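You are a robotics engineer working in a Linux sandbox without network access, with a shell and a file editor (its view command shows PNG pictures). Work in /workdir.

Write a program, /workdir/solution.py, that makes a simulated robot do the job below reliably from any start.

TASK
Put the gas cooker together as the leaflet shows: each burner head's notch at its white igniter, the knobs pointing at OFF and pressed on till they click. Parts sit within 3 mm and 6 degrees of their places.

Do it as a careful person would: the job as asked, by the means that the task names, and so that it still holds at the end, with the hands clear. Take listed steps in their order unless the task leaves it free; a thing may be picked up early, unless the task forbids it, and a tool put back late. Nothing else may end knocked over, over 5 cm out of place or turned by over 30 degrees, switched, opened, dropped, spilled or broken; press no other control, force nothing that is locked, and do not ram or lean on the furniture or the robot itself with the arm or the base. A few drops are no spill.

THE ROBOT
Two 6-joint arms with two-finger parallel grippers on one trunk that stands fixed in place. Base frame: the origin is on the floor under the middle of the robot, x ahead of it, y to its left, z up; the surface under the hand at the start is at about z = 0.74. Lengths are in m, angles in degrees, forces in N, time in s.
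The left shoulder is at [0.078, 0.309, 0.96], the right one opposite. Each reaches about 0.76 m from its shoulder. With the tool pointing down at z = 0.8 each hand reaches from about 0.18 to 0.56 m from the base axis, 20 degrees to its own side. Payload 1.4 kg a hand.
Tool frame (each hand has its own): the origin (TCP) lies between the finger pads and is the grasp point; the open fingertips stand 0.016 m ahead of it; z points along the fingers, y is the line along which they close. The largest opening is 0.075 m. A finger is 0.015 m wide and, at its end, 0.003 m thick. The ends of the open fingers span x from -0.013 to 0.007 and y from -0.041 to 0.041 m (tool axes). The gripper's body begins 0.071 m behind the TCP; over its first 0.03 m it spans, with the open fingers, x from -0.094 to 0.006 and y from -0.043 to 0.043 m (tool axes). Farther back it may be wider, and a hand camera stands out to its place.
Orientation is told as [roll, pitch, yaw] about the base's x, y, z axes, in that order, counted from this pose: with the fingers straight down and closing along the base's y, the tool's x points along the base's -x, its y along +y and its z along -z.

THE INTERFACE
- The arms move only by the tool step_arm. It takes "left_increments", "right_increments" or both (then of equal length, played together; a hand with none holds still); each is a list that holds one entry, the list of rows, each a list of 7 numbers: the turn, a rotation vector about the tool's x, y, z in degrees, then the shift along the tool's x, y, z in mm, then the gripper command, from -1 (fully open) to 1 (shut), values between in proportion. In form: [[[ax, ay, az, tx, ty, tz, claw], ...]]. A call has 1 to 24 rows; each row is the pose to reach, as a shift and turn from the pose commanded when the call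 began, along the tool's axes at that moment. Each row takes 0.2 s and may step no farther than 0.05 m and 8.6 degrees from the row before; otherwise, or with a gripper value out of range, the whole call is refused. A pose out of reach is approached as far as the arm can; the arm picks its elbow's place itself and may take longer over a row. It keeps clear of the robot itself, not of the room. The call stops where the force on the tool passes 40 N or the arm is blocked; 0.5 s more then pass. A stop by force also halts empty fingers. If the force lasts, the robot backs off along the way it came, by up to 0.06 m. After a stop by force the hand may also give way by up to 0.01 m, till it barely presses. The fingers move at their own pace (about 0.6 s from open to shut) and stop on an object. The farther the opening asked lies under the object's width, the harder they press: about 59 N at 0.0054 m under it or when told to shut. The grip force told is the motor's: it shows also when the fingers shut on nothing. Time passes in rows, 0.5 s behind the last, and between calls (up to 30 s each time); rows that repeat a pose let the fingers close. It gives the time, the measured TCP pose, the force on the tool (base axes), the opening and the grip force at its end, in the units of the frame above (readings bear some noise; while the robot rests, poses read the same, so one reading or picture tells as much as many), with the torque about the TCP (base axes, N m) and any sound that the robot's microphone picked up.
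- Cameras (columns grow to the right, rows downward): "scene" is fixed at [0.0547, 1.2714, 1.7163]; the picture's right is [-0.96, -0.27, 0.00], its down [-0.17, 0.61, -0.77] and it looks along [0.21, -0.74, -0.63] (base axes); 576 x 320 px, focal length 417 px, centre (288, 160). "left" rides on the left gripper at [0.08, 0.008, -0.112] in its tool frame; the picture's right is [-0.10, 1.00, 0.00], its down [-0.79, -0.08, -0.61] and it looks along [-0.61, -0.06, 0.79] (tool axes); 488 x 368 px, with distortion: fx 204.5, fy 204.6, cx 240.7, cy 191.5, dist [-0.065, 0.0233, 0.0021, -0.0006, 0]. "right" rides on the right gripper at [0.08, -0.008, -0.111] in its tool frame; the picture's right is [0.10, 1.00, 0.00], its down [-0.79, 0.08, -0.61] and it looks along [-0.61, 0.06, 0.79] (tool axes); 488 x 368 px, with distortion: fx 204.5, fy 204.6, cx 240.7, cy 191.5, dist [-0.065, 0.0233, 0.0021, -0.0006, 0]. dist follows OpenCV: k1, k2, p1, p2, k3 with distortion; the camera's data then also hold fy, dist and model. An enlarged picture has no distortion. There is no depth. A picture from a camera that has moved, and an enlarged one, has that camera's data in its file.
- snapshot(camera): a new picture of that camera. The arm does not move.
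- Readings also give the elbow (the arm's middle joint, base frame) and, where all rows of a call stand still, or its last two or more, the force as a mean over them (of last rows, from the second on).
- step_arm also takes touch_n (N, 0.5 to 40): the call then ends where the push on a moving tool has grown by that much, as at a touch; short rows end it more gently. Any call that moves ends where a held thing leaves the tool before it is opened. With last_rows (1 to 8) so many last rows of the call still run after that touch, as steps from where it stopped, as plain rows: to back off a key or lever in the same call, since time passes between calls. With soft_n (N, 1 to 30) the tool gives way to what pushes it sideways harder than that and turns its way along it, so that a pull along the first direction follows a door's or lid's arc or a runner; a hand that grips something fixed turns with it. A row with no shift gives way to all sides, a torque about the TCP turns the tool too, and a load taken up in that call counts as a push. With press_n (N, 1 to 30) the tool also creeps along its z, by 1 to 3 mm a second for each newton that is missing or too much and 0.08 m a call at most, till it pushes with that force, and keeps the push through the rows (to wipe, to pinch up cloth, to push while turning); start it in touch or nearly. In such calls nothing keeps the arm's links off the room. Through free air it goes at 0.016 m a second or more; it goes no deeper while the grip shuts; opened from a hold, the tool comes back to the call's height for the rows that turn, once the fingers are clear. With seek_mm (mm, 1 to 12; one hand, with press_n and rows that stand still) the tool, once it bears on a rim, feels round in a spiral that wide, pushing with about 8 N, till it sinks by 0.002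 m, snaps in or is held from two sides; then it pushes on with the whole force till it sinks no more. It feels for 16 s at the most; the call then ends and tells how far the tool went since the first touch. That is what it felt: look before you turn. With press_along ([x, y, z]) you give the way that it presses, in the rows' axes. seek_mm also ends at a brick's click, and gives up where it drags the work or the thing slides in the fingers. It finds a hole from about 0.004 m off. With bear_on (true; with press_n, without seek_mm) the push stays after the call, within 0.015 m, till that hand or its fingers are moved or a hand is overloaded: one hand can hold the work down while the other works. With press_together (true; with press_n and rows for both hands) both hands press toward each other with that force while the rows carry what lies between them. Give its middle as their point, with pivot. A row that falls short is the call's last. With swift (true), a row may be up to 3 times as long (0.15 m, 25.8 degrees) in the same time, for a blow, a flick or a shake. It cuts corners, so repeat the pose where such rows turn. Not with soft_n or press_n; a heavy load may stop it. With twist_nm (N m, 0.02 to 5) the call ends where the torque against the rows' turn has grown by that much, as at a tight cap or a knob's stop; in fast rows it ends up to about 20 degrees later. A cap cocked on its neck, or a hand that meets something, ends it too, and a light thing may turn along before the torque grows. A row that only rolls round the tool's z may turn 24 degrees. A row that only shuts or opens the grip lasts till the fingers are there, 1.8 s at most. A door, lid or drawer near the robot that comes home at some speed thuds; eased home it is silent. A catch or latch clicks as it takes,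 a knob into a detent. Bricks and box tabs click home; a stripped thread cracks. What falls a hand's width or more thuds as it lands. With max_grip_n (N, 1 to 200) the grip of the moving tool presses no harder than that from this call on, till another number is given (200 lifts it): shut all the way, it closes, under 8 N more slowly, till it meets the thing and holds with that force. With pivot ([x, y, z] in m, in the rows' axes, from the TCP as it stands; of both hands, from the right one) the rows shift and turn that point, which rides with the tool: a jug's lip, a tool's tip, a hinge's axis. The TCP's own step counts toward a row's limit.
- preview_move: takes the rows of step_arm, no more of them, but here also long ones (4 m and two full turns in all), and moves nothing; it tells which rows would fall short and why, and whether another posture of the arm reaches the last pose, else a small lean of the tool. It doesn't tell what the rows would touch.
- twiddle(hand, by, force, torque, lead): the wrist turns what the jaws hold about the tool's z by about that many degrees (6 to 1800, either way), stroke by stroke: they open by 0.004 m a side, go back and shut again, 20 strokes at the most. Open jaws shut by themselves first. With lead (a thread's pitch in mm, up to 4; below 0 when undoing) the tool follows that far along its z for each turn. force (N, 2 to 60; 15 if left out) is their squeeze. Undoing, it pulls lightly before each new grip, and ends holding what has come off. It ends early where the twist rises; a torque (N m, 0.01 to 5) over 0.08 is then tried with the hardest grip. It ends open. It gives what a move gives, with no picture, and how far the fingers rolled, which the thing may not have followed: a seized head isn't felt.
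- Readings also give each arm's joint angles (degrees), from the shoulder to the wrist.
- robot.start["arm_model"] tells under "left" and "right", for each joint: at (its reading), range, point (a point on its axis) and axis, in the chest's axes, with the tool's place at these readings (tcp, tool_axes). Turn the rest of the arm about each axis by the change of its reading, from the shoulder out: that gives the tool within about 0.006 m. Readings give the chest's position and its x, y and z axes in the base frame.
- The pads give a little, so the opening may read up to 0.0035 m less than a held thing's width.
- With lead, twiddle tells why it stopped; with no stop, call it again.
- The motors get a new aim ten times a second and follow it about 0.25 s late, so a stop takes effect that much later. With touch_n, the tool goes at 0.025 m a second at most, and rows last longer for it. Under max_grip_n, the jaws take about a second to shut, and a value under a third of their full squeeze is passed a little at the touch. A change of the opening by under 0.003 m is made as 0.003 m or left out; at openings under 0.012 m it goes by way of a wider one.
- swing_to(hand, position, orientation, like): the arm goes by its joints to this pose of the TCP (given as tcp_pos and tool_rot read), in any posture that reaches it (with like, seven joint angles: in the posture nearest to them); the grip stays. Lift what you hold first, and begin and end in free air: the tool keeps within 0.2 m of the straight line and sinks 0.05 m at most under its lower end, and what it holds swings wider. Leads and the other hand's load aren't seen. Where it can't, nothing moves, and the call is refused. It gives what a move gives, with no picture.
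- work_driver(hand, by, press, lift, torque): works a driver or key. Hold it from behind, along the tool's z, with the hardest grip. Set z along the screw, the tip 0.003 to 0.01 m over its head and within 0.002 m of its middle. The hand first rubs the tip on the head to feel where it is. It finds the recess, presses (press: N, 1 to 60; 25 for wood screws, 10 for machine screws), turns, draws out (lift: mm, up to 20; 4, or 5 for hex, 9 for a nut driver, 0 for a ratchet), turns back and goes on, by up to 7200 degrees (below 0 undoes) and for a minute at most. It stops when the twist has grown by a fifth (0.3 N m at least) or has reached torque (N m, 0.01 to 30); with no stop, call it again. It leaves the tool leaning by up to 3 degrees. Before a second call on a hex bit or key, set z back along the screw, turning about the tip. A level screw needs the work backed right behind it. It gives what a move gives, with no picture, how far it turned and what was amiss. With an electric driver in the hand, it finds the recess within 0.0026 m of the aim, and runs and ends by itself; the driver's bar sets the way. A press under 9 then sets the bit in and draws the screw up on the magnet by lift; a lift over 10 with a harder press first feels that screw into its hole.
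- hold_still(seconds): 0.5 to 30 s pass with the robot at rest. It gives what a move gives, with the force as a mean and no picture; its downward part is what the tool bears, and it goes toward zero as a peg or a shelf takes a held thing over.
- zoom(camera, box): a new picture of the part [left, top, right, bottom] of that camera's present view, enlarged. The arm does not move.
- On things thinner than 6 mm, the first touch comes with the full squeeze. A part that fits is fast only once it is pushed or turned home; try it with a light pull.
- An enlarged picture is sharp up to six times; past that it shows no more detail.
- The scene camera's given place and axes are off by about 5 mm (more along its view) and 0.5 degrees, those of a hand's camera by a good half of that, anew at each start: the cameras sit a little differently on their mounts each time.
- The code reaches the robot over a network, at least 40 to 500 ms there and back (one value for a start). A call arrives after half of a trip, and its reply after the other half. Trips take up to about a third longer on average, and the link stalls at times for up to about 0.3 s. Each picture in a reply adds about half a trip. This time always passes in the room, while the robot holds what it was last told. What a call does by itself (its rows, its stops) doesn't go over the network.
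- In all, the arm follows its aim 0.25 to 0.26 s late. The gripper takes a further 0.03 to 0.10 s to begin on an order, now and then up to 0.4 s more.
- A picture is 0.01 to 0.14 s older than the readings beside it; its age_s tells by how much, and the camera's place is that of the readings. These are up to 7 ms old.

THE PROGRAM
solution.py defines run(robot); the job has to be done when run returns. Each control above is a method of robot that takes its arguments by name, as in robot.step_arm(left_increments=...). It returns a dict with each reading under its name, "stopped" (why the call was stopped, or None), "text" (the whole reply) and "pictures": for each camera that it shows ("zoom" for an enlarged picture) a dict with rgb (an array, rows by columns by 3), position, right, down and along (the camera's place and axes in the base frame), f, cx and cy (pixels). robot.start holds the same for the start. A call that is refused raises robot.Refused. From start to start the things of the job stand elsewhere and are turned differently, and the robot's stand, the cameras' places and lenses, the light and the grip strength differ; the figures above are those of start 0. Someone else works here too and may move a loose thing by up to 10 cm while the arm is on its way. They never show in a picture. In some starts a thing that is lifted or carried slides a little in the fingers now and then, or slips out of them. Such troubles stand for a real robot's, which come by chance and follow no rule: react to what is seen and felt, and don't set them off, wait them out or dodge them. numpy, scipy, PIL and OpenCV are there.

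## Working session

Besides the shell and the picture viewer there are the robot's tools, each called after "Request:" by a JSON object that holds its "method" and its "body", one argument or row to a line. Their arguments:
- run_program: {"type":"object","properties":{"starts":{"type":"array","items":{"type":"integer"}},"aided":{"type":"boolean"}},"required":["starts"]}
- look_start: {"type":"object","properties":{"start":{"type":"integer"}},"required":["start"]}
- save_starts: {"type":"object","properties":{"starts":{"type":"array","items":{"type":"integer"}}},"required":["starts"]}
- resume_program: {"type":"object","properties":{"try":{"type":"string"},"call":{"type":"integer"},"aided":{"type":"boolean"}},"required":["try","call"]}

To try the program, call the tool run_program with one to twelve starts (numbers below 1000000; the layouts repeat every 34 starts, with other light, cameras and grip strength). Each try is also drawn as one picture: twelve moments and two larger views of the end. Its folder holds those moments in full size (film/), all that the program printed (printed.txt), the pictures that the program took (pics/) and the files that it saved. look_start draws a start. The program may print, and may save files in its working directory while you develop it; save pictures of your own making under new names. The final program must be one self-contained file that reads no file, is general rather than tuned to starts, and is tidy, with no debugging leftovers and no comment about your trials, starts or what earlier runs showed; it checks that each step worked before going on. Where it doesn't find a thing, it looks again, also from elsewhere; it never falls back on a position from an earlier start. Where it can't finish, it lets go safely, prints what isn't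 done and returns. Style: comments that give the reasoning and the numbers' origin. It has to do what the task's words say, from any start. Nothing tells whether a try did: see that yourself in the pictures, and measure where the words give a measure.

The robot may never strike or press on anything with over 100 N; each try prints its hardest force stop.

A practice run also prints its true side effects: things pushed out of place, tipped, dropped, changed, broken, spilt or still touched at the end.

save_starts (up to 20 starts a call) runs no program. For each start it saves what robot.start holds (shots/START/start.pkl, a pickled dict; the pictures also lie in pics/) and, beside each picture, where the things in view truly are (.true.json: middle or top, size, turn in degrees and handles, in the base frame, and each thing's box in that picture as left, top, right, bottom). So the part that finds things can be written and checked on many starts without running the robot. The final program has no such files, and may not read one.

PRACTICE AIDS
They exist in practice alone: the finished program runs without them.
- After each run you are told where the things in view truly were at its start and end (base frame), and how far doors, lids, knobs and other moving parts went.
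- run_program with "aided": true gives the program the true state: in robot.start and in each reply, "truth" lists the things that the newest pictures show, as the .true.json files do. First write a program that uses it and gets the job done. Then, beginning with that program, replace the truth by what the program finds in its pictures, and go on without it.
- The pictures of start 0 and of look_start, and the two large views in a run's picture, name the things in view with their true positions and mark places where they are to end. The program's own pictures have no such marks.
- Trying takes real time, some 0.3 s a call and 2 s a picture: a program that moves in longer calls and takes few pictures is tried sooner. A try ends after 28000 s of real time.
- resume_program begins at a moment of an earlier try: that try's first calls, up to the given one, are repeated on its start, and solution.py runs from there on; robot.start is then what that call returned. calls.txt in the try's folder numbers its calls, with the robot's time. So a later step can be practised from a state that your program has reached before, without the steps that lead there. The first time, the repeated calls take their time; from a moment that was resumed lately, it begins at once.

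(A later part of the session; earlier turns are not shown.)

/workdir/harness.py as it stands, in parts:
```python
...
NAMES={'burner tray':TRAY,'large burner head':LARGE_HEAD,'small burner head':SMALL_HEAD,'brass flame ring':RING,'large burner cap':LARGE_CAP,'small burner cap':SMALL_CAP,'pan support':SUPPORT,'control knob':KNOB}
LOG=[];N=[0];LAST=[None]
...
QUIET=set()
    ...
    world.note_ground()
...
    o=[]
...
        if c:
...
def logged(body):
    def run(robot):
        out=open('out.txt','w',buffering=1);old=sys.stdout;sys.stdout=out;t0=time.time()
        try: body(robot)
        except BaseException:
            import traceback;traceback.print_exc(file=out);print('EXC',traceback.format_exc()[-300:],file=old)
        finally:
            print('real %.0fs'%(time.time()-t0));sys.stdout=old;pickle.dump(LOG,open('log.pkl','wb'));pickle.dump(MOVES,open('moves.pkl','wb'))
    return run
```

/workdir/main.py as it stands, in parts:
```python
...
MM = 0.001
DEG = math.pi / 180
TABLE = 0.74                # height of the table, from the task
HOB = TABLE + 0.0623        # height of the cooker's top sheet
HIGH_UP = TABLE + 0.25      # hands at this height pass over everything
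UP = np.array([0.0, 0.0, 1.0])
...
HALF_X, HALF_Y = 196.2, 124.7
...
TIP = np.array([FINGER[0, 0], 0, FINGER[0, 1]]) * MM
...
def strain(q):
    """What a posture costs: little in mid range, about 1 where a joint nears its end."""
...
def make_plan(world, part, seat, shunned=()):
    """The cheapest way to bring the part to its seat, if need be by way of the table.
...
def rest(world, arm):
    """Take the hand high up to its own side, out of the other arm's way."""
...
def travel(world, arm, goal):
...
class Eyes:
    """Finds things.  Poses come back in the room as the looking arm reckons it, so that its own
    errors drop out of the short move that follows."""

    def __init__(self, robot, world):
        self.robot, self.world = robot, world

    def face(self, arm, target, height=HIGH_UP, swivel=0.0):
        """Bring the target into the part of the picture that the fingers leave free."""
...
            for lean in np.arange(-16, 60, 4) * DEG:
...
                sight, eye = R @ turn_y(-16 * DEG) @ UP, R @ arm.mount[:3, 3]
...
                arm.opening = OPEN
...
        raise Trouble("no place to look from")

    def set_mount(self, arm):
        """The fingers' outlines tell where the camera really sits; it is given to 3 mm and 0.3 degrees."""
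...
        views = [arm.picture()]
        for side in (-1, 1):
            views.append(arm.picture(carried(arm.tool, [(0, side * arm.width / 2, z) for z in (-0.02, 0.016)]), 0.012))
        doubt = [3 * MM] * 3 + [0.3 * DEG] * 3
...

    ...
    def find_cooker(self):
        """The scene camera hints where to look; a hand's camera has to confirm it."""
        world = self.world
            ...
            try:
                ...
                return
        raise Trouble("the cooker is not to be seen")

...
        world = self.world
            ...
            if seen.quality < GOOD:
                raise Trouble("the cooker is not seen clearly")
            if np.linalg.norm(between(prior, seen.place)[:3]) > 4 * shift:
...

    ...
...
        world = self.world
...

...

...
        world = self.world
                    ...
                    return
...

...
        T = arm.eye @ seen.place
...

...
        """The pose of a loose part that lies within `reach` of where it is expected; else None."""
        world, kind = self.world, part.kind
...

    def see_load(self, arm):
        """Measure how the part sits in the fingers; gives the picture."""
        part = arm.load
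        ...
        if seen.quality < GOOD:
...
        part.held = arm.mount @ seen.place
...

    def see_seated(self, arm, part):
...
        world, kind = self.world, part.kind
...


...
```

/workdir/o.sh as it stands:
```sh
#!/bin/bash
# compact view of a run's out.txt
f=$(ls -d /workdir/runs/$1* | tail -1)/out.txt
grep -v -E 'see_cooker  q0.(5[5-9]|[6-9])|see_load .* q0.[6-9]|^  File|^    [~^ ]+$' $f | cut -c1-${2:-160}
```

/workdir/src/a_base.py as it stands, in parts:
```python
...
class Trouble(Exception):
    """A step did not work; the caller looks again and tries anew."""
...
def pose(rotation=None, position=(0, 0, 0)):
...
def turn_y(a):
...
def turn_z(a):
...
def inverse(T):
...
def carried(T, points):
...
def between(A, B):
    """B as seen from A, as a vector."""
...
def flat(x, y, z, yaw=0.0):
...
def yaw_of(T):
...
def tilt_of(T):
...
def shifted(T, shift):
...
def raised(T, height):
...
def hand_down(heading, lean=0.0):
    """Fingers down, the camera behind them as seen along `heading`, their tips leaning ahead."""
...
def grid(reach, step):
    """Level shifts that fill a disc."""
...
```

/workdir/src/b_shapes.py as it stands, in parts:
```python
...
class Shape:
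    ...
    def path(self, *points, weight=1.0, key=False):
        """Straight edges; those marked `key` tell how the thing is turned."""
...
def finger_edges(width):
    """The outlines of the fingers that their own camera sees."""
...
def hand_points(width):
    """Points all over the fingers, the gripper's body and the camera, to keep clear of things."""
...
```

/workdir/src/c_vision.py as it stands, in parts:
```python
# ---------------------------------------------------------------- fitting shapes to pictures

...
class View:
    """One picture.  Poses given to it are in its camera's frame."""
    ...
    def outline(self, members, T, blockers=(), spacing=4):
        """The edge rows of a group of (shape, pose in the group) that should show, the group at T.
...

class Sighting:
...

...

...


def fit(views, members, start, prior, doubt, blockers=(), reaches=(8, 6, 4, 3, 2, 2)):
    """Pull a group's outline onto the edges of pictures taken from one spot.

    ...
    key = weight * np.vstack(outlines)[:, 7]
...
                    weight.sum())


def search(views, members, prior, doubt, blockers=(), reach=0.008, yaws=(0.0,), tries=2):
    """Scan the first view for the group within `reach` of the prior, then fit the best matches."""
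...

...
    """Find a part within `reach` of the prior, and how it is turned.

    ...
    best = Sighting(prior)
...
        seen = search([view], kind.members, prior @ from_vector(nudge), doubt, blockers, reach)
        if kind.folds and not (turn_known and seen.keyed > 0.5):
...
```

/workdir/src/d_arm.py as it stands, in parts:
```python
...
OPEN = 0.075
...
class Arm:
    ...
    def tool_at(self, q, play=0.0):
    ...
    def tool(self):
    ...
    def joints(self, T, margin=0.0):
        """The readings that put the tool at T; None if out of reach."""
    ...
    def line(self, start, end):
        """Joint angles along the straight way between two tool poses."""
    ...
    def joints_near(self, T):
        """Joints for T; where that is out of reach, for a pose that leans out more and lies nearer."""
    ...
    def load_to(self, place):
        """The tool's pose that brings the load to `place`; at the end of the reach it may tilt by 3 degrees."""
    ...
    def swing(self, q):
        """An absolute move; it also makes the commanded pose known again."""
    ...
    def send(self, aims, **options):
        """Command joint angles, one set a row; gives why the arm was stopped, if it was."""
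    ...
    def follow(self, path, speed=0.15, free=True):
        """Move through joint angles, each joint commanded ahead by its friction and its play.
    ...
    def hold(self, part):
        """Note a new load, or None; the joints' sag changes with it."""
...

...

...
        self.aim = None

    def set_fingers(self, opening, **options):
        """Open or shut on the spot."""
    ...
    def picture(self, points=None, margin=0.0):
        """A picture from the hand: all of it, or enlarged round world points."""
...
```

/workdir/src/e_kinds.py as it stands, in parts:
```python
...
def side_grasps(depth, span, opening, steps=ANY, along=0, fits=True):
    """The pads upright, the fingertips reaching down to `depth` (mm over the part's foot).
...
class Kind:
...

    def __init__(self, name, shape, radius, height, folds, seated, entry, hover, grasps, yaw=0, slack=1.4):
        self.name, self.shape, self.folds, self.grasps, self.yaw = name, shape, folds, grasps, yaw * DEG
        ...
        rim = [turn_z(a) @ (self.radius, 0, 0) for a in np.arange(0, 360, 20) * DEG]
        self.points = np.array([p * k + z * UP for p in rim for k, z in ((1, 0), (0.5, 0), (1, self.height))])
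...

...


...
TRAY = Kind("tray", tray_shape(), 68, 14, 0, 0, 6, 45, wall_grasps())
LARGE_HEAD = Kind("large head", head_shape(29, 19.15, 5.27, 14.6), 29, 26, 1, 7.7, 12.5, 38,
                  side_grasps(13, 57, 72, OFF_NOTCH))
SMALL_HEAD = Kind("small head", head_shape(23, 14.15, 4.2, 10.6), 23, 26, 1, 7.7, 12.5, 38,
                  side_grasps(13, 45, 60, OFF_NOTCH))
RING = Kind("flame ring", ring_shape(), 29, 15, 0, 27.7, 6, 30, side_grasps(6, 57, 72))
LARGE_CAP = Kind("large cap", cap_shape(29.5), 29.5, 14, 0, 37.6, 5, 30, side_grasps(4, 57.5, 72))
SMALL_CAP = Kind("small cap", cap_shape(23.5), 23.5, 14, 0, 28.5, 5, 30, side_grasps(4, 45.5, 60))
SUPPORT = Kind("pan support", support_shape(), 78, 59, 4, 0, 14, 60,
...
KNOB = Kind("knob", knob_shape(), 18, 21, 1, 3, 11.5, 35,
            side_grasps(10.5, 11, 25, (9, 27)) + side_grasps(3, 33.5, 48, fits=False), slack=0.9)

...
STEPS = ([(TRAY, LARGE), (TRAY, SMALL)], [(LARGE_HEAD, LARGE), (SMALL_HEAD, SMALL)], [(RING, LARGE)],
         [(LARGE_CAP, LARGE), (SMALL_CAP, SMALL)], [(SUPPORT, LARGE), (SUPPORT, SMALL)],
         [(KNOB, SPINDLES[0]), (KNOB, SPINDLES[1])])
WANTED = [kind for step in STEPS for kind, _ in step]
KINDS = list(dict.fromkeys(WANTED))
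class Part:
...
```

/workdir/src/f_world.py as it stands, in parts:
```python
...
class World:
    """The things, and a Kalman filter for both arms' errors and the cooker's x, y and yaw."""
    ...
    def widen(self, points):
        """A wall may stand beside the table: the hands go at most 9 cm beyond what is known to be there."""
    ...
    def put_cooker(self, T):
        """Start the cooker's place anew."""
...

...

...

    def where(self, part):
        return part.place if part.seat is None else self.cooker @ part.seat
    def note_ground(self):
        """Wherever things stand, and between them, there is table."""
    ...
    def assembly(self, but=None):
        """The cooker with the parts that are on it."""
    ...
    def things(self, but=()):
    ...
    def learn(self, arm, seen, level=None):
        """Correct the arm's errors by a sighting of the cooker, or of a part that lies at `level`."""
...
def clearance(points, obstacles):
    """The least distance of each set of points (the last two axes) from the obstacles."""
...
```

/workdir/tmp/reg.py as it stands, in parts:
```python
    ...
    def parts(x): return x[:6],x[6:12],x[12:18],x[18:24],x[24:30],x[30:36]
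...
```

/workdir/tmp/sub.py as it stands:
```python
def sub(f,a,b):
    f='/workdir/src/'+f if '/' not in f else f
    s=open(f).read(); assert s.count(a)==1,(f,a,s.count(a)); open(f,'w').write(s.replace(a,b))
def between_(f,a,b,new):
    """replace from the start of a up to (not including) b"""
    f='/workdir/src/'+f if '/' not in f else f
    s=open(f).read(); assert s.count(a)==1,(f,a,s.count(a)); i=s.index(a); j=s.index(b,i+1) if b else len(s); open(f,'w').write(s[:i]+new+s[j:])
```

```bash
cd /workdir; PYTHONPATH=tmp python - <<'E'
from sub import *
sub('e_kinds.py','29, 26, 1, 7, 13, 38','29, 26, 1, 7.7, 12.5, 38')
sub('e_kinds.py','23, 26, 1, 7, 13, 38','23, 26, 1, 7.7, 12.5, 38')
sub('e_kinds.py','29, 15, 0, 27, 6, 30','29, 15, 0, 27.7, 6, 30')
sub('e_kinds.py','14, 0, 37, 5, 30','14, 0, 37.6, 5, 30')
sub('e_kinds.py','14, 0, 28, 5, 30','14, 0, 28.5, 5, 30')
sub('e_kinds.py','side_grasps(3, 35, 48, fits=False)','side_grasps(3, 33.5, 48, fits=False)')
between_('c_vision.py','class Sighting:','def fit(','''class Sighting:
    """A fitted pose with its covariance.

    quality, keyed: the shares of the outline, and of its key edges, that lie on edges of the picture;
    length: how much outline there is."""

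    def __init__(self, place, covariance=None, quality=0.0, keyed=0.0, length=0.0):
        self.place, self.covariance, self.quality, self.keyed, self.length = place, covariance, quality, keyed, length


''')
sub('c_vision.py','''    return Sighting(T, weight @ on_edge / weight.sum(), key @ on_edge / (key.sum() + 3), np.linalg.inv(normal))''',
'''    return Sighting(T, np.linalg.inv(normal), weight @ on_edge / weight.sum(), key @ on_edge / (key.sum() + 3),
                    weight.sum())''')
sub('c_vision.py','def locate(view, kind, prior, doubt, blockers, reach, turn_known=True):','def locate(view, kind, prior, doubt, blockers, reach, turn_known=True, tries=13):')
sub('c_vision.py','''    for nudge in [np.zeros(6)] + [k * doubt[i] * np.eye(6)[i] for k in (-1.5, 1.5, -3, 3) for i in (2, 3, 4)]:
''','''    nudges = [np.zeros(6)] + [k * s * doubt[i] * np.eye(6)[i] for k in (1.5, 3) for i in (2, 3, 4) for s in (1, -1)]
    for nudge in nudges[:tries]:
''')
sub('d_arm.py','''    def move(self, T, speed=0.08, free=True):
        self.follow(self.line(self.tool, T), speed, free)
''','''    def move(self, *poses, speed=0.08, free=True):
        """Go in straight lines through the tool poses."""
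        self.follow([q for a, b in zip((self.tool, *poses), poses) for q in self.line(a, b)], speed, free)

    def press(self, force):
        """Push straight down with this force for three seconds."""
        self.send([self.aim] * 15, press_n=force, press_along=(-self.tool[2, :3]).tolist())
        self.aim = None
''')
sub('f_world.py','''    def where(self, part):''','''    def over_cooker(self, points):
        return (np.abs(carried(inverse(self.cooker), points)[..., :2]) < (HALF_X * MM, HALF_Y * MM)).all(-1)

    def where(self, part):''')
E
cat > src/h_eyes.py <<'E'
# ---------------------------------------------------------------- looking

GOOD = 0.45             # share of an outline that has to lie on edges; a wrong match gets about 0.3


def levelled(T):
    return flat(*T[:3, 3], yaw_of(T))


class Eyes:
    """Finds things.  Poses come back in the room as the looking arm reckons it, so that its own
    errors drop out of the short move that follows."""

    def __init__(self, robot, world):
        self.robot, self.world = robot, world

    def face(self, arm, target, height=HIGH_UP, swivel=0.0):
        """Bring the target into the part of the picture that the fingers leave free."""
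        out, options = target - arm.foot, []
        for aside in np.arange(-40, 41, 10) * DEG:
            heading = math.atan2(out[1], out[0]) + aside
            across = turn_z(heading)[:, 1]
            for lean in np.arange(-16, 60, 4) * DEG:
                R = hand_down(heading + swivel, lean)
                sight, eye = R @ turn_y(-16 * DEG) @ UP, R @ arm.mount[:3, 3]
                distance = (target[2] - height - eye[2]) / sight[2]
                T = pose(R, target - (out @ across) * across - distance * sight - eye)
                q, askew = arm.joints(T, 2 * DEG), abs(out @ across) / distance
                if q is not None and askew < 0.7:
                    options.append((strain(q) + (lean + 0.2) ** 2 + 2 * askew ** 2, T))
        obstacles = self.world.obstacles()
        for _, T in sorted(options, key=lambda option: option[0]):
            if clearance(carried(T, hand_points(OPEN)), obstacles) > 0.02:
                arm.opening = OPEN
                return travel(self.world, arm, T)
        raise Trouble("no place to look from")

    def set_mount(self, arm):
        """The fingers' outlines tell where the camera really sits; it is given to 3 mm and 0.3 degrees."""
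        fingers, told = [(finger_edges(arm.width), np.eye(4))], inverse(arm.mount)
        views = [arm.picture()]
        for side in (-1, 1):
            views.append(arm.picture(carried(arm.tool, [(0, side * arm.width / 2, z) for z in (-0.02, 0.016)]), 0.012))
        doubt = [3 * MM] * 3 + [0.3 * DEG] * 3
        rough = fit(views[:1], fingers, told, told, doubt, (), (12, 10, 8, 6, 4, 3, 2, 2))
        seen = fit(views, fingers, rough.place, told, doubt)
        if seen.quality > 0.6:
            arm.mount = inverse(seen.place)
        return seen.quality > 0.6

    # ------------------------------------------------------------ the cooker

    def scan_for_cooker(self, view, eye, middle, tilt, blockers=()):
        members = self.world.assembly()
        seen = search([view], members, inverse(eye) @ flat(*middle[:2], HOB), [0.05, 0.05, 0.01, tilt, tilt, 0.1],
                      blockers, 0.25, np.arange(0, 360, 5) * DEG, 10)
        other_way = search([view], members, seen.place @ flat(0, 0, 0, math.pi),
                           [0.02, 0.02, 0.01, tilt, tilt, 0.05], blockers, 0.03)
        return max(seen, other_way, key=lambda s: s.quality)

    def find_cooker(self):
        """The scene camera hints where to look; a hand's camera has to confirm it."""
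        world = self.world
        scene = View(self.robot.snapshot(camera="scene")["pictures"]["scene"])
        hint = scene.told @ self.scan_for_cooker(scene, scene.told, (0.5, 0.05), 1 * DEG).place
        for target in [hint[:3, 3]] + [np.array([x, y, HOB]) for x in (0.5, 0.4, 0.62) for y in (0.2, 0, -0.2, 0.4)]:
            arm = world.nearest_arm(target)
            try:
                self.face(arm, target)
            except Trouble:
                continue
            seen = self.scan_for_cooker(arm.picture(), arm.eye, target, 4 * DEG, world.blockers(arm))
            if seen.quality > GOOD:
                world.put_cooker(arm.eye @ seen.place)
                world.learn(arm, seen)
                return
        raise Trouble("the cooker is not to be seen")

    def see_cooker(self, arm, close_ups=(), but=None):
        """The cooker's pose, told by its own edges and those of the parts that are on it."""
        world = self.world
        views = [arm.picture(), *close_ups]
        prior, angle = inverse(arm.eye) @ world.cooker, world.doubt(arm)
        shift = 2 * MM + angle * np.linalg.norm(prior[:3, 3])
        doubt = [shift] * 3 + [angle] * 3
        loose = [(p.kind.shape, world.where(p)) for p in world.parts if p.held is None and (p.seat is None or p is but)]
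        blockers, members = world.blockers(arm, loose), world.assembly(but)
        seen = search(views[:1], members, prior, doubt, blockers, 2.5 * shift, (0, -1.5 * angle, 1.5 * angle), 3)
        if seen.quality < GOOD:
            seen = search(views[:1], members, prior, doubt, blockers, 0.11, np.arange(-30, 31, 3) * DEG, 6)
            if seen.quality < GOOD:
                raise Trouble("the cooker is not seen clearly")
            if np.linalg.norm(between(prior, seen.place)[:3]) > 4 * shift:
                world.put_cooker(arm.eye @ seen.place)
        if close_ups:
            seen = fit(views, members, seen.place, seen.place, doubt, blockers)
        world.learn(arm, seen)
        return arm.eye @ seen.place

    # ------------------------------------------------------------ the parts

    def missing(self):
        return [kind for kind in KINDS if sum(p.kind is kind for p in self.world.parts) < WANTED.count(kind)]

    def candidates(self, arm, target):
        """Places round the target where the outline of a missing part seems to lie, the likeliest first."""
        world = self.world
        view = arm.picture(target + grid(0.12, 0.06))
        found = []
        for kind in self.missing():
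            T = inverse(arm.eye) @ pose(position=target)
            rows = view.outline(kind.members, T, (), 3 + 60 * kind.radius)
            shifts = grid(0.22, 3 * np.linalg.norm(T[:3, 3]) / view.focal[0])
            shifts = shifts[world.over_cooker(target + shifts) == (target[2] > TABLE)]
            for p in world.parts:
                distance = np.linalg.norm((target + shifts - world.where(p)[:3, 3])[:, :2], axis=1)
                shifts = shifts[distance > 0.8 * (p.kind.radius + kind.radius)]
            scores = view.scores(rows[rows[:, 7] == 0], T, shifts, 3)
            while len(shifts) and scores.max() > 0.08:
                best = np.argmax(scores)
                found.append((scores[best], kind, target + shifts[best]))
                scores[np.linalg.norm(shifts - shifts[best], axis=1) < kind.radius] = 0
        return sorted(found, key=lambda c: -c[0])

    def identify(self, arm, guess, where):
        """Look closely at a candidate and add the part that it proves to be."""
        world, angle = self.world, self.world.doubt(arm)
        view = arm.picture(where + guess.points, 0.025)
        blockers, prior = world.blockers(arm, world.things()), inverse(arm.eye) @ pose(position=where)
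        sightings = {kind: locate(view, kind, prior, [0.01, 0.01, 3 * MM, angle, angle, 0.1], blockers, 0.018, False, 3)
                     for kind in KINDS if 0.6 < kind.radius / guess.radius < 1.7}
        # A plain outline also fits a richer one, so the length of what matches decides.
        kind = max(sightings, key=lambda k: sightings[k].length * (sightings[k].quality - 0.5))
        seen = sightings[kind]
        if seen.quality > 0.55 and kind in self.missing():
            part = Part(kind, arm.eye @ seen.place)
            self.settle(arm, part, seen)
            world.parts.append(part)
            world.widen(carried(part.place, kind.points))

    def survey(self, near):
        """Look over the table and the cooker, beginning `near` a point, till no part is missing."""
        world = self.world
        targets = [np.array([x, y, TABLE]) for x in (0.28, 0.48, 0.68) for y in (-0.25, 0.03, 0.31, 0.59)]
        targets = sorted(targets, key=lambda t: np.linalg.norm(t - near) + world.over_cooker(t))
        targets += [carried(world.cooker, (x, 0, 0)) for x in (-0.1, 0.1)]
        if world.ground is not None:
            targets.insert(0, np.array([*near[:2], HOB if world.over_cooker(near) else TABLE]))
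        for swivel, shift in ((0, 0), (0.4, (0.07, 0.1, 0)), (-0.4, (-0.07, -0.1, 0))):
            for target in targets:
                arm, tried = world.nearest_arm(target + shift), []
                try:
                    self.face(arm, target + shift, swivel=swivel)
                except Trouble:
                    continue
                for _, kind, where in self.candidates(arm, target + shift):
                    taken = [(world.where(p)[:3, 3], 0.8 * (p.kind.radius + kind.radius)) for p in world.parts]
                    taken += [(at, 0.02) for other, at in tried if 0.6 < kind.radius / other.radius < 1.7]
                    if len(tried) < 10 and kind in self.missing() and all(
                            np.linalg.norm((where - at)[:2]) > room for at, room in taken):
                        tried.append((kind, where))
                        self.identify(arm, kind, where)
                if not self.missing():
                    return
        raise Trouble("not found: " + ", ".join(kind.name for kind in self.missing()))

    def settle(self, arm, part, seen):
        """Note a loose part's place.  One that lies flat on the table also corrects the arm's errors."""
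        T = arm.eye @ seen.place
        part.place = T
        if tilt_of(T) < 5 * DEG and abs(T[2, 3] - TABLE) < 0.012:
            self.world.learn(arm, seen, flat(*T[:2, 3], TABLE, yaw_of(T)))
            T = levelled(arm.eye @ seen.place)
            part.place = flat(*T[:2, 3], TABLE, yaw_of(T))
        return T

    def see_part(self, arm, part, reach):
        """The pose of a loose part that lies within `reach` of where it is expected; else None."""
        world, kind = self.world, part.kind
        view = arm.picture(carried(part.place, kind.points), reach)
        angle = world.doubt(arm) + (3 * DEG if part.place[2, 3] != TABLE else 0)
        seen = locate(view, kind, inverse(arm.eye) @ part.place, [reach, reach, 2.5 * MM, angle, angle, 0.1],
                      world.blockers(arm, world.things(but=[part])), reach)
        if seen.quality < 0.5 or (kind.folds and seen.keyed < 0.3):
            return None
        return self.settle(arm, part, seen)

    def see_load(self, arm):
        """Measure how the part sits in the fingers; gives the picture."""
        part = arm.load
        view = arm.picture(carried(arm.tool @ part.held, part.kind.points), 0.012)
        hand = self.world.blockers(arm)[:1]
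        seen = locate(view, part.kind, inverse(arm.mount) @ part.held, [3 * MM] * 3 + [5 * DEG] * 3, hand, 0.008)
        if seen.quality < GOOD:
            raise Trouble(f"the {part.kind.name} is not seen in the fingers")
        part.held = arm.mount @ seen.place
        return view

    def see_seated(self, arm, part):
        """Where a part that should be on its seat is, in the cooker's frame; None if it is not near there."""
        world, kind = self.world, part.kind
        view = arm.picture(carried(world.where(part), kind.points), 0.012)
        cooker = inverse(arm.eye) @ self.see_cooker(arm, [view], but=part)
        others = [(shape, cooker @ T, -0.3 * MM) for shape, T in world.assembly(but=part)]
        seen = locate(view, kind, cooker @ part.seat, [3 * MM, 3 * MM, 4 * MM] + [7 * DEG] * 3,
                      world.blockers(arm) + others, 0.008)
        if seen.quality < GOOD or (kind.folds and seen.keyed < 0.3):
            return None
        return inverse(cooker) @ seen.place


E
cat > src/i_job.py <<'E'
# ---------------------------------------------------------------- the job

class Job:
    def __init__(self, robot):
        self.world = World(robot)
        self.eyes = Eyes(robot, self.world)

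    def look_round(self):
        """Calibrate both hands on their fingers and on the cooker, and find all parts."""
        world, eyes = self.world, self.eyes
        mounted = {}
        for arm in world.arms:
            rest(world, arm)
            mounted[arm] = eyes.set_mount(arm)
        eyes.find_cooker()
        middle = world.cooker[:3, 3]
        for arm in sorted(world.arms, key=lambda a: a is not world.nearest_arm(middle)):
            for swivel, height in ((0, HIGH_UP), (0.5, HIGH_UP - 0.05), (-0.5, HIGH_UP - 0.05)):
                try:
                    eyes.face(arm, middle, height, swivel)
                    mounted[arm] = mounted[arm] or eyes.set_mount(arm)
                    eyes.see_cooker(arm)
                except Trouble:
                    continue
        eyes.survey(arm.tool[:3, 3] * (0.5, 1, 1))
        world.note_ground()

    def over(self, arm, T):
        """The pose some way over T from which the wide open hand sees what is under it."""
        points, obstacles = hand_points(OPEN), self.world.obstacles()
        options = [arm.tool_at(arm.joints_near(raised(T, height))) for height in np.arange(0.04, 0.15, 0.01)]
        return max(options, key=lambda P: min(0.012, clearance(carried(P, points), obstacles)))

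    def pick(self, part, arm, grasp):
        """Take the part; False if it is no longer where the plan had it."""
        world, eyes, kind = self.world, self.eyes, part.kind
        planned = part.place
        arm.opening = OPEN
        travel(world, arm, self.over(arm, grasp.tool(planned, kind.way_off(grasp))))
        for closer in (False, True):
            place = eyes.see_part(arm, part, 0.008 if closer else 0.02)
            if place is None:
                self.lose(part)
                return False
            change = between(planned, place)
            if np.linalg.norm(change[:3]) > 0.02 or np.linalg.norm(change[3:]) > 10 * DEG:
                return False
            if not closer:
                arm.set_fingers(grasp.opening)
                T = grasp.tool(place, kind.way_off(grasp))
                arm.move(raised(T, 0.015), T)
        T = grasp.tool(place)
        for _ in range(3):                              # the joints stick and slip by a millimetre or two
            arm.move(T, speed=0.04, free=False)
            if np.linalg.norm(between(T, arm.tool)[:3]) < 2 * MM:
                break
        print("   at", (between(T, arm.tool) / ([MM] * 3 + [DEG] * 3)).round(1), _)
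        part.held = inverse(arm.tool) @ place
        arm.hold(part)
        arm.set_fingers(0)
        if abs(arm.width - grasp.span) > 3.5 * MM or arm.width < MM:
            raise Trouble(f"the fingers missed the {kind.name}")
        arm.move(raised(arm.tool, 0.015), speed=0.05)
        eyes.see_load(arm)
        print("   held", (between(inverse(grasp.place), part.held) / ([MM] * 3 + [DEG] * 3)).round(1), "width %.1f" % (arm.width / MM))
        return True

    def lose(self, part):
        """Forget a part that is not where it was, and look for it anew."""
        self.world.parts.remove(part)
        self.last_seen = part.place[:3, 3]

    def let_go(self, arm, grasp):
        """Open the fingers and draw them off the part."""
        part = arm.load
        part.place, part.held = arm.tool @ part.held, None
        arm.hold(None)
        arm.set_fingers(grasp.opening)
        back = (arm.tool @ inverse(grasp.place))[:3, :3] @ grasp.back
        T = shifted(arm.tool, part.kind.way_off(grasp) * back)
        arm.move(arm.tool_at(arm.joints_near(T)), speed=0.06, free=False)

    def put_down(self, arm, grasp, spot):
        part = arm.load
        travel(self.world, arm, raised(spot, 0.02) @ inverse(part.held))
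        self.eyes.see_load(arm)
        arm.move(arm.load_to(raised(spot, -3 * MM)), speed=0.04, free=False)
        self.let_go(arm, grasp)
        part.place = spot

    def put_on(self, arm, grasp, seat):
        """Steer the part in the fingers onto its seat and let go of it there."""
        world, eyes, part = self.world, self.eyes, arm.load
        kind = part.kind

        def look():
            home = eyes.see_cooker(arm, [eyes.see_load(arm)]) @ seat
            miss = between(home, arm.tool @ part.held)
            print("   miss", (miss / ([MM] * 3 + [DEG] * 3)).round(1))
            return home, np.linalg.norm(miss[:2]), miss[2]

        def lower_to(*heights, speed=0.04, free=True):
            arm.move(*[arm.load_to(raised(home, height)) for height in heights], speed=speed, free=free)

        travel(world, arm, raised(world.cooker @ seat, kind.hover) @ inverse(part.held))
        home, aside, height = look()
        lower_to(kind.hover - 0.008, kind.entry + 0.006, speed=0.06)
        home, aside, height = look()
        for attempt in range(8):
            for _ in range(3):
                if aside < kind.slack and height > kind.entry + 0.5 * MM:
                    break
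                lower_to(kind.entry + 0.004, free=height > kind.entry + 2 * MM)
                home, aside, height = look()
            print("   enter")
            for _ in range(2):                          # the second time it is drawn over the rim to the middle
                lower_to(kind.entry - 0.006, speed=0.025, free=False)
                home, aside, height = look()
                if height < kind.entry - 2 * MM:
                    break
            else:
                continue
            if height > 2.5 * MM:
                lower_to(-3 * MM, speed=0.025, free=False)
                home, aside, height = look()
            if height < 4 * MM:
                break
        else:
            raise Trouble(f"the {kind.name} does not go on")
        clicked = kind is not KNOB or self.click(arm)
        self.let_go(arm, grasp)
        part.seat = seat
        arm.follow([arm.joints_near(self.over(arm, raised(arm.tool, -0.015)))])
        arm.set_fingers(OPEN)
        return clicked

    def click(self, arm):
        """Press the knob home; such fits take 5 to 25 N."""
        for force in (18, 30, 30):
            arm.press(force)
            heard = "heard" in arm.reply["text"]
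            arm.swing(arm.q)
            if heard:
                return True
        return False

    def check(self, arm, part, seat):
        """Whether the part is home; if not, it counts as loose again."""
        found = self.eyes.see_seated(arm, part)
        if found is not None:
            miss = between(seat, found)
            print("   SEATED", part.kind.name, (miss / ([MM] * 3 + [DEG] * 3)).round(1))
            # The task allows 3 mm and 6 degrees; the rest is left for the measurement's error.
            if np.linalg.norm(miss[:3]) < 2.6 * MM and tilt_of(found) < 2.5 * DEG and abs(miss[5]) < 4.5 * DEG:
                part.seat = seat @ flat(*miss[:2] * 0.7, 0, miss[5])
                return True
        part.place, part.seat = self.world.cooker @ (seat if found is None else found), None
        if found is None:
            self.lose(part)
        return False

    def recover(self, arm, plan, origin):
        """After a mishap: put back what the fingers hold, and leave them open and clear."""
        part = arm.load
        if part is None:
            return
        if arm.width > MM and abs(arm.width - plan.grasp.span) < 3.5 * MM:
            return self.put_down(arm, plan.grasp, origin)
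        self.let_go(arm, plan.grasp)
        part.place = origin

    def install(self, kind, seat):
        world, shunned = self.world, []
        for _ in range(10):
            if self.eyes.missing():
                self.eyes.survey(self.last_seen)
            # The left one of two like parts goes to the left seat, which is served first.
            part = max((p for p in world.parts if p.kind is kind and p.seat is None), key=lambda p: p.place[1, 3])
            plan, origin = make_plan(world, part, seat, shunned), part.place
            if plan.arm is None:
                break
            arm = plan.arm
            print(kind.name, arm.name, "%.1f" % plan.cost, "lean %.0f" % (math.acos(-plan.grasp.place[2, 2]) / DEG), "t=%.0f" % arm.reply["time"])
            try:
                if not self.pick(part, arm, plan.grasp):
                    continue
                if plan.spot is not None:
                    self.put_down(arm, plan.grasp, plan.spot)
                elif self.put_on(arm, plan.grasp, plan.seat) and self.check(arm, part, plan.seat):
                    return
            except Trouble as trouble:
                print(f"{kind.name}: {trouble}")
                shunned.append((arm, plan.grasp.tool(origin)))
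                self.recover(arm, plan, origin)
        raise Trouble(f"the {kind.name} is not on its seat")

    def assemble(self):
        world = self.world
        for step in STEPS:
            seats = [(kind, flat(x * MM, y * MM, kind.seated, kind.yaw)) for kind, (x, y) in step]
            for kind, seat in sorted(seats, key=lambda job: -(world.cooker @ job[1])[1, 3]):
                self.install(kind, seat)
        for arm in world.arms:
            rest(world, arm)
E
PYTHONPATH=tmp python - <<'E'
from sub import *
sub('f_world.py','''    def over_cooker(''','''    def nearest_arm(self, point):
        return min(self.arms, key=lambda arm: np.linalg.norm(point - arm.foot))

    def over_cooker(''')
sub('e_kinds.py','''for k, z in ((1, 0), (0.5, 0), (1, self.height))])
''','''for k, z in ((1, 0), (0.5, 0), (1, self.height))])
        self.slack = slack * MM

    def way_off(self, grasp):
        """How far back from the grasp the fingertips are 6 mm over the part's top."""
        return (self.height + 6 * MM - carried(grasp.place, TIP)[2]) / grasp.back[2]
''')
sub('e_kinds.py','hover, grasps, yaw=0):','hover, grasps, yaw=0, slack=1.4):')
sub('e_kinds.py','48, fits=False))','48, fits=False), slack=0.9)')
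sub('/workdir/harness.py','def logged(','''def compare(world,robot):
    T=[t for t in robot.start.get('truth',[]) if t['name'] in NAMES]
    o=[]
    for p in world.parts:
        c=[t for t in T if NAMES[t['name']] is p.kind]
        if c:
            t=min(c,key=lambda t:np.linalg.norm(p.place[:2,3]-t['centre'][:2]));d=(p.place[:2,3]-t['centre'][:2])/MM
            o.append('%s %.0f,%.0f'%(p.kind.name,*d)+(' %.0f'%(((yaw_of(p.place)-p.kind.yaw)/DEG-t['yaw']+180/p.kind.folds)%(360/p.kind.folds)-180/p.kind.folds) if p.kind.folds else ''))
    print('SURVEY',len(world.parts),'; '.join(o))
_cand=Eyes.candidates
def cand(self,arm,target):
    r=_cand(self,arm,target);print('  tile',arm.name,target,' '.join('%s:%.2f'%(k.name.replace(' ','_'),s) for s,k,w in r[:12]),len(r));return r
Eyes.candidates=cand
_id=Eyes.identify
def ident(self,arm,guess,where):
    n=len(LOG);m=len(self.world.parts);_id(self,arm,guess,where)
    print('    id',LOG[n]['n'],guess.name,where[:2],' '.join('%s:%.2f/%.2f'%(l['kind'].replace(' ','_'),l['quality'],l['keyed']) for l in LOG[n:]),'->',self.world.parts[-1].kind.name if len(self.world.parts)>m else None)
Eyes.identify=ident
def logged(''')
E
cat > solution.py <<'E'
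import sys
sys.path.insert(0,'/workdir')
from harness import *
QUIET.update({'set_mount','scan_for_cooker','identify','<dictcomp>'})
@logged
def run(robot):
    t=time.time();job=Job(robot);job.look_round();compare(job.world,robot);print('real %.0f'%(time.time()-t))
    job.assemble()
E
./build.sh; python -c "import harness"
```

```text
(no output)
```

Request:
{"method": "run_program", "body": {
  "starts": [0],
  "aided": true
}}

```text
start 0: the program ran to its end; ended at 466 s after 455 calls; force stops 0; side effects: none; picture: runs/018_start0/film.png
truly, at the start (base frame, m): gas cooker middle [0.512, 0.129, 0.786], turned -101.0 degrees; burner tray middle [0.295, 0.553, 0.747], turned -137.0 degrees; large burner head middle [0.272, -0.114, 0.753], turned -117.0 degrees; brass flame ring middle [0.277, -0.035, 0.747], turned -90.0 degrees; large burner cap middle [0.27, 0.253, 0.747], turned -93.0 degrees; pan support middle [0.496, 0.476, 0.77], turned 101.0 degrees; burner tray middle [0.375, -0.297, 0.747], turned -141.0 degrees; small burner head middle [0.281, 0.382, 0.753], turned -9.0 degrees; small burner cap middle [0.297, 0.036, 0.747], turned -89.0 degrees; pan support middle [0.615, -0.28, 0.77], turned -69.0 degrees; control knob middle [0.248, 0.106, 0.75], turned -120.0 degrees; control knob middle [0.284, 0.175, 0.75], turned -53.0 degrees
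truly, at the end (base frame, m): gas cooker middle [0.512, 0.129, 0.786], turned -101.0 degrees; burner tray middle [0.569, 0.233, 0.809], turned 162.0 degrees; large burner head middle [0.569, 0.233, 0.823], turned -101.0 degrees; brass flame ring middle [0.569, 0.233, 0.837], turned -41.0 degrees; large burner cap middle [0.569, 0.234, 0.846], turned -43.0 degrees; pan support middle [0.569, 0.232, 0.832], turned 79.0 degrees; burner tray middle [0.53, 0.033, 0.809], turned -101.0 degrees; small burner head middle [0.531, 0.033, 0.823], turned -101.0 degrees; small burner cap middle [0.531, 0.033, 0.837], turned -73.0 degrees; pan support middle [0.53, 0.032, 0.832], turned -11.0 degrees; control knob middle [0.417, 0.112, 0.816], turned -101.0 degrees; control knob middle [0.435, 0.203, 0.816], turned -102.0 degrees
```

```bash
cd /workdir; ./o.sh 018 230 | head -150
```

```text
     012_see_cooker  q0.54 k0.00 [-7.8 9.9 8.3|2.4 0.5 3.2]
     013_see_cooker  q0.53 k0.00 [-1.9 -1.2 -1.2|0.2 0.2 0.2]
  tile left [0.28 0.03 0.74] small_cap:0.47 large_cap:0.45 flame_ring:0.44 knob:0.40 knob:0.25 small_head:0.25 small_head:0.25 large_cap:0.23 large_cap:0.23 small_cap:0.22 small_cap:0.21 knob:0.21 78
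    id 15 small cap [0.29 0.04] large_head:0.17/0.27 small_head:0.40/0.08 flame_ring:0.15/0.00 large_cap:0.21/0.00 small_cap:0.84/0.00 knob:0.20/0.09 -> small cap
    id 21 large cap [ 0.27 -0.04] large_head:0.36/0.00 small_head:0.23/0.01 flame_ring:0.91/0.00 large_cap:0.75/0.00 small_cap:0.29/0.00 knob:0.20/0.33 -> flame ring
    id 27 knob [0.24 0.11] large_head:0.17/0.10 small_head:0.14/0.29 flame_ring:0.12/0.00 large_cap:0.19/0.00 small_cap:0.22/0.00 knob:0.88/0.94 -> knob
    id 33 large cap [ 0.26 -0.11] large_head:0.89/0.88 small_head:0.27/0.44 flame_ring:0.42/0.00 large_cap:0.59/0.00 small_cap:0.27/0.00 knob:0.41/0.39 -> large head
    id 39 knob [0.28 0.18] large_head:0.17/0.08 small_head:0.16/0.12 flame_ring:0.13/0.00 large_cap:0.19/0.00 small_cap:0.20/0.00 knob:0.95/0.93 -> knob
    id 45 large cap [ 0.23 -0.16] large_head:0.12/0.00 small_head:0.12/0.00 flame_ring:0.13/0.00 large_cap:0.20/0.00 small_cap:0.19/0.00 knob:0.09/0.01 -> None
    id 51 large cap [ 0.23 -0.08] large_head:0.10/0.17 small_head:0.11/0.15 flame_ring:0.12/0.00 large_cap:0.15/0.00 small_cap:0.14/0.00 knob:0.16/0.25 -> None
    id 57 large cap [ 0.35 -0.06] large_head:0.06/0.36 small_head:0.09/0.25 flame_ring:0.06/0.00 large_cap:0.08/0.00 small_cap:0.08/0.00 knob:0.15/0.15 -> None
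    id 63 large cap [ 0.33 -0.01] large_head:0.10/0.37 small_head:0.08/0.06 flame_ring:0.08/0.00 large_cap:0.07/0.00 small_cap:0.08/0.00 knob:0.12/0.18 -> None
    id 69 large cap [ 0.18 -0.07] large_head:0.12/0.17 small_head:0.13/0.41 flame_ring:0.09/0.00 large_cap:0.14/0.00 small_cap:0.17/0.00 knob:0.26/0.75 -> None
  tile left [0.28 0.31 0.74] small_head:0.46 large_cap:0.43 large_cap:0.24 small_head:0.13 large_cap:0.11 large_cap:0.10 large_cap:0.09 large_cap:0.08 large_cap:0.08 9
    id 75 small head [0.27 0.39] large_head:0.20/0.61 small_head:0.92/0.86 flame_ring:0.29/0.00 large_cap:0.22/0.00 small_cap:0.69/0.00 knob:0.21/0.03 -> small head
    id 81 large cap [0.26 0.26] large_head:0.38/0.15 small_head:0.14/0.06 flame_ring:0.53/0.00 large_cap:0.88/0.00 small_cap:0.25/0.00 knob:0.14/0.03 -> large cap
  tile right [ 0.28 -0.25  0.74] tray:0.47 pan_support:0.31 2
    id 87 tray [ 0.37 -0.3 ] tray:0.95/0.00 pan_support:0.29/0.02 -> tray
  tile right [ 0.48 -0.25  0.74] pan_support:0.20 tray:0.12 2
    id 89 pan support [ 0.61 -0.27] tray:0.29/0.00 pan_support:0.76/0.69 -> pan support
  tile left [0.28 0.59 0.74] tray:0.62 pan_support:0.37 2
    id 91 tray [0.28 0.56] tray:0.98/0.00 pan_support:0.28/0.04 -> tray
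  tile left [0.68 0.03 0.74] pan_support:0.10 pan_support:0.10 pan_support:0.09 pan_support:0.09 4
    id 93 pan support [0.78 0.08] tray:0.14/0.00 pan_support:0.21/0.33 -> None
    id 95 pan support [0.64 0.09] tray:0.30/0.00 pan_support:0.32/0.28 -> None
    id 97 pan support [ 0.78 -0.01] tray:0.14/0.00 pan_support:0.15/0.21 -> None
    id 99 pan support [0.64 0.01] tray:0.22/0.00 pan_support:0.22/0.20 -> None
  tile left [0.68 0.31 0.74] pan_support:0.09 pan_support:0.08 pan_support:0.08 3
    id 101 pan support [0.77 0.25] tray:0.14/0.00 pan_support:0.15/0.17 -> None
    id 103 pan support [0.67 0.26] tray:0.22/0.00 pan_support:0.26/0.28 -> None
    id 105 pan support [0.64 0.17] tray:0.60/0.00 pan_support:0.35/0.28 -> None
  tile left [0.48 0.59 0.74] pan_support:0.35 pan_support:0.09 2
    id 107 pan support [0.49 0.48] tray:0.29/0.00 pan_support:0.79/0.76 -> pan support
SURVEY 11 small cap -5,4; flame ring -5,4; knob -5,4 0; large head -4,5 0; knob -6,5 1; small head -11,3 0; large cap -11,3; tray -6,3; pan support -6,5 1; tray -12,2; pan support -9,4 0
real 82
tray left 0.4 lean 42 t=83
     109_see_part tray q0.98 k0.00 [-1.3 1.7 0.7|0.4 0.2 0.0]
     110_see_part tray q0.91 k0.00 [-1.6 -0.5 1.1|0.3 0.2 -0.0]
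   at [ 0.2 -1.6 -0.5  0.7  0.   0.4] 0
   held [ 0.2 -0.1  0.1  0.5 -0.4  0.3] width 3.6
   miss [-2.6 -3.5 39.3 -1.6 -0.   0.1]
   miss [ 0.5 -2.4  6.7 -0.6  0.6  0.1]
   miss [ 1.2 -1.7  5.3 -1.1 -0.1 -0.5]
   miss [-0.2 -1.5  6.7 -0.3  0.4  0.1]
   miss [ 3.2 -2.9  6.9 -0.8 -0.1 -0.6]
   enter
   miss [ 1.2  1.3  4.4  0.4 -0.4 -0.2]
   miss [ 0.5 -0.4  1.6  0.3  0.1  0. ]
     135_see_seated tray q0.93 k0.00 [0.4 -0.5 -0.3|0.0 -0.1 0.0]
   SEATED tray [ 0.4 -0.5 -0.3  0.  -0.1  0. ]
tray left 0.4 lean 42 t=115
     136_see_part tray q0.91 k0.00 [2.3 -0.8 2.2|-0.4 0.1 -0.0]
     137_see_part tray q0.93 k0.00 [-3.0 -1.6 2.2|-0.3 0.1 0.0]
   at [ 1.1  0.5 -0.6 -0.2 -0.2  0. ] 2
   held [ 0.4  0.1 -0.5 -0.  -0.8 -0.1] width 3.7
    lag [ 0.63 -0.56  0.48 -2.28  0.21 -0.39] q [-17.5  23.2 117.2  -0.3  16.4 -70.7] ["left joints allow a turn about the tool's z of: [190.0, -40.0]"]
   miss [ 2.2  5.4 40.7  3.2 -2.  -0.2]
   miss [-1.6  0.4 12.5  0.3 -0.6 -0.1]
   miss [-2.3  0.  10.4  0.1 -0.2 -0.2]
   miss [-2.1 -0.  10.4  0.1 -0.2 -0.2]
   miss [-1.9 -0.8 11.4 -0.  -0.2 -0.3]
   enter
   miss [-0.6  0.3  3.2 -0.7 -0.2 -0.1]
   miss [-0.2  0.5  0.1 -0.1 -0.1  0.1]
     162_see_seated tray q0.86 k0.00 [-0.2 0.4 -0.1|0.1 -0.0 -0.0]
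   SEATED tray [-0.2  0.4 -0.1  0.1 -0.  -0. ]
large head left 0.4 lean 24 t=151
     163_see_part large head q0.91 k0.88 [1.5 0.7 0.1|-0.0 0.0 -0.1]
    lag [ 0.06  2.81  1.68 -3.82 -0.19  0.1 ] q [-65.5  38.8  93.7  24.3  -9.7 -24.7] ["left hand out of reach, approached as far as the arm can: row 6 (row 6: the arm would meet the robot's body; short by 0.006 m and 0.0 degrees)
     164_see_part large head q0.91 k0.91 [0.7 -0.6 0.2|-0.0 -0.1 -0.1]
    lag [-0.15  5.79  3.29 -8.41 -0.74 -0.12] q [-65.6  38.8  93.7  24.3  -9.7 -24.5] ["left hand out of reach, approached as far as the arm can: row 2 (row 2: the arm would meet the robot's body; short by 0.003 m and 0.0 degrees)
    lag [ 0.04  5.79  3.09 -8.51 -0.74 -0.46] q [-65.6  38.8  93.9  24.4  -9.7 -24.6] ["left joints allow a turn about the tool's z of: [60.0, -90.0]"]
    lag [ 0.04  6.19  3.19 -8.61 -0.74 -0.46] q [-65.6  38.4  93.8  24.5  -9.7 -24.6] ["left joints allow a turn about the tool's z of: [60.0, -90.0]"]
   at [-13.2  -0.2 -33.7   0.1   0.4   0.2] 2
    lag [ 0.04  6.19  3.19 -8.61 -0.74 -0.46] q [-65.6  38.4  93.8  24.5  -9.7 -24.6] ["left joints allow a turn about the tool's z of: [70.0, -90.0]"]
large head: the fingers missed the large head
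    lag [ 0.04  5.99  2.79 -8.11 -0.74 -0.46] q [-65.6  38.6  94.2  24.   -9.7 -24.6] ["left joints allow a turn about the tool's z of: [60.0, -90.0]"]
    lag [-0.19  2.14  5.24 -8.36 -0.8  -0.39] q [-65.4  33.7  86.9  36.4  -8.9 -24.2] ["left joints allow a turn about the tool's z of: [140.0, -90.0]"]
large head left 0.4 lean 24 t=169
    lag [ 0.07  4.28  6.16 -9.51 -0.65 -0.01] q [-63.9  31.4  88.8  33.6  -1.   -4.8] ["left joints allow a turn about the tool's z of: [120.0, -110.0]"]
large head: the arm fell short
large head left 0.5 lean 24 t=171
     165_see_part large head q0.88 k0.88 [2.9 0.7 0.7|0.1 -0.5 -0.0]
     166_see_part large head q0.89 k0.89 [-1.3 0.2 0.4|-0.1 -0.5 0.1]
   at [ 1.7 -0.1  0.  -0.1 -0.   0. ] 0
   held [ 1.2  0.8  0.7 -0.1 -0.4 -0.2] width 56.8
   miss [-1.8 -0.1 38.3 -0.5  0.6  0.5]
   miss [ 1.7 -0.7 16.5  0.  -0.4  0.1]
   miss [-0.7 -2.3 16.2 -0.4  0.3  0.1]
   miss [-0.1  1.7 18.   0.3  0.1 -0.1]
   miss [ 0.9 -0.3 14.6  0.  -0.2 -0.2]
   enter
   miss [0.2 1.7 9.5 0.5 0.  0. ]
   miss [-0.1  0.8  0.5  0.4  0.2 -0.1]
     191_see_seated large head q0.84 k0.90 [-0.0 0.8 0.3|-0.0 -0.0 -0.1]
   SEATED large head [-0.   0.8  0.3 -0.  -0.  -0.1]
small head left 0.4 lean 24 t=201
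     192_see_part small head q0.88 k0.85 [-0.8 -0.5 -1.0|0.2 0.4 0.3]
    lag [-0.22  3.55  1.35 -4.4   0.08 -0.13] q [ 19.2  -4.4 155.8   4.3  -7.6 -18.7] ["left hand out of reach, approached as far as the arm can: row 3 (row 3: the arm would meet the robot's body; short by 0.004 m and 0.0 degrees)
small head: the arm fell short
small head left 0.4 lean 24 t=210
     193_see_part small head q0.89 k0.86 [-0.4 0.4 -0.6|0.3 0.5 0.2]
     194_see_part small head q0.82 k0.88 [-0.1 -0.4 -0.7|0.3 0.6 -0.0]
   at [ 0.5 -0.6  0.   0.2  0.2 -0.2] 2
   held [ 0.   1.3  1.   0.8  0.9 -0.1] width 44.5
   miss [ 2.4 -0.6 34.5 -0.2  0.4 -0.2]
   miss [ 0.8 -0.2 14.5 -0.4  0.3  0. ]
   enter
   miss [ 0.1 -0.4  4.9 -0.3  0.1 -0.2]
   miss [ 0.4  0.5  0.3  0.1 -0.1  0.2]
     210_see_seated small head q0.86 k0.89 [0.4 0.5 0.3|0.1 0.0 0.0]
   SEATED small head [0.4 0.5 0.3 0.1 0.  0. ]
flame ring left 0.4 lean 24 t=238
     211_see_part flame ring q0.89 k0.00 [-1.2 -1.1 -0.4|-0.0 -0.1 -0.0]
     212_see_part flame ring q0.92 k0.00 [0.7 0.0 0.7|-0.2 -0.1 0.0]
   at [ 1.4 -0.5  0.1  0.   0.2  0. ] 0
   held [ 0.9 -1.1  1.2 -0.2 -0.1  0.1] width 56.8
   miss [ 0.5  1.3 28.3 -0.1  0.4 -0.3]
   miss [ 1.1  0.7 11.8  0.2 -0.1  0.3]
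   enter
   miss [-0.1  0.1  0.7  0.1  0.1 -0. ]
     225_see_seated flame ring q0.89 k0.00 [-0.3 0.2 0.4|0.0 0.0 -0.0]
   SEATED flame ring [-0.3  0.2  0.4  0.   0.  -0. ]
large cap left 0.5 lean 24 t=262
     226_see_part large cap q0.87 k0.00 [1.1 -0.1 0.6|-0.2 0.2 -0.0]
     227_see_part large cap q0.86 k0.00 [-0.4 1.1 0.5|-0.1 0.3 -0.0]
   at [ 0.4 -0.   0.9  0.2  0.1 -0.1] 0
   held [ 0.4 -0.6  1.6 -0.2  0.3  0. ] width 57.5
   miss [-1.1  2.3 25.5  0.5  0.5 -0.1]
   miss [-0.8  2.   8.9  0.1  0.2  0.1]
   miss [ 0.2  0.8  7.   0.3  0.2 -0.2]
   enter
   miss [0.2 0.2 0.6 0.1 0.1 0.1]
     243_see_seated large cap q0.82 k0.00 [0.2 0.3 0.1|-0.1 -0.1 -0.1]
   SEATED large cap [ 0.2  0.3  0.1 -0.1 -0.1 -0.1]
small cap left 0.4 lean 24 t=286
     244_see_part small cap q0.89 k0.00 [-1.6 -0.7 0.6|-0.2 0.0 -0.0]
     245_see_part small cap q0.78 k0.00 [-0.3 1.1 0.5|-0.1 0.1 -0.0]
   at [ 1.6 -0.3 -0.2  0.2  0.4 -0.1] 1
   held [ 1.3 -1.4  1.  -0.2 -0.4  0. ] width 45.6
   miss [-0.5  1.9 31.7  0.2 -0.   0. ]
   miss [ 0.4  1.5 12.3  0.3 -0.   0.2]
   miss [-0.6  0.8  4.7  0.7  0.3 -0.2]
   miss [-0.2 -0.3  1.6  0.2  0.2  0.1]
   miss [-0.6 -0.3  2.3  0.4  0.5 -0. ]
   enter
   miss [ 0.9 -0.9  0.4  0.1 -0.2 -0.1]
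     267_see_seated small cap q0.93 k0.00 [1.0 -0.9 0.2|0.1 -0.1 0.1]
   SEATED small cap [ 1.  -0.9  0.2  0.1 -0.1  0.1]
pan support left 0.1 lean 12 t=315
```

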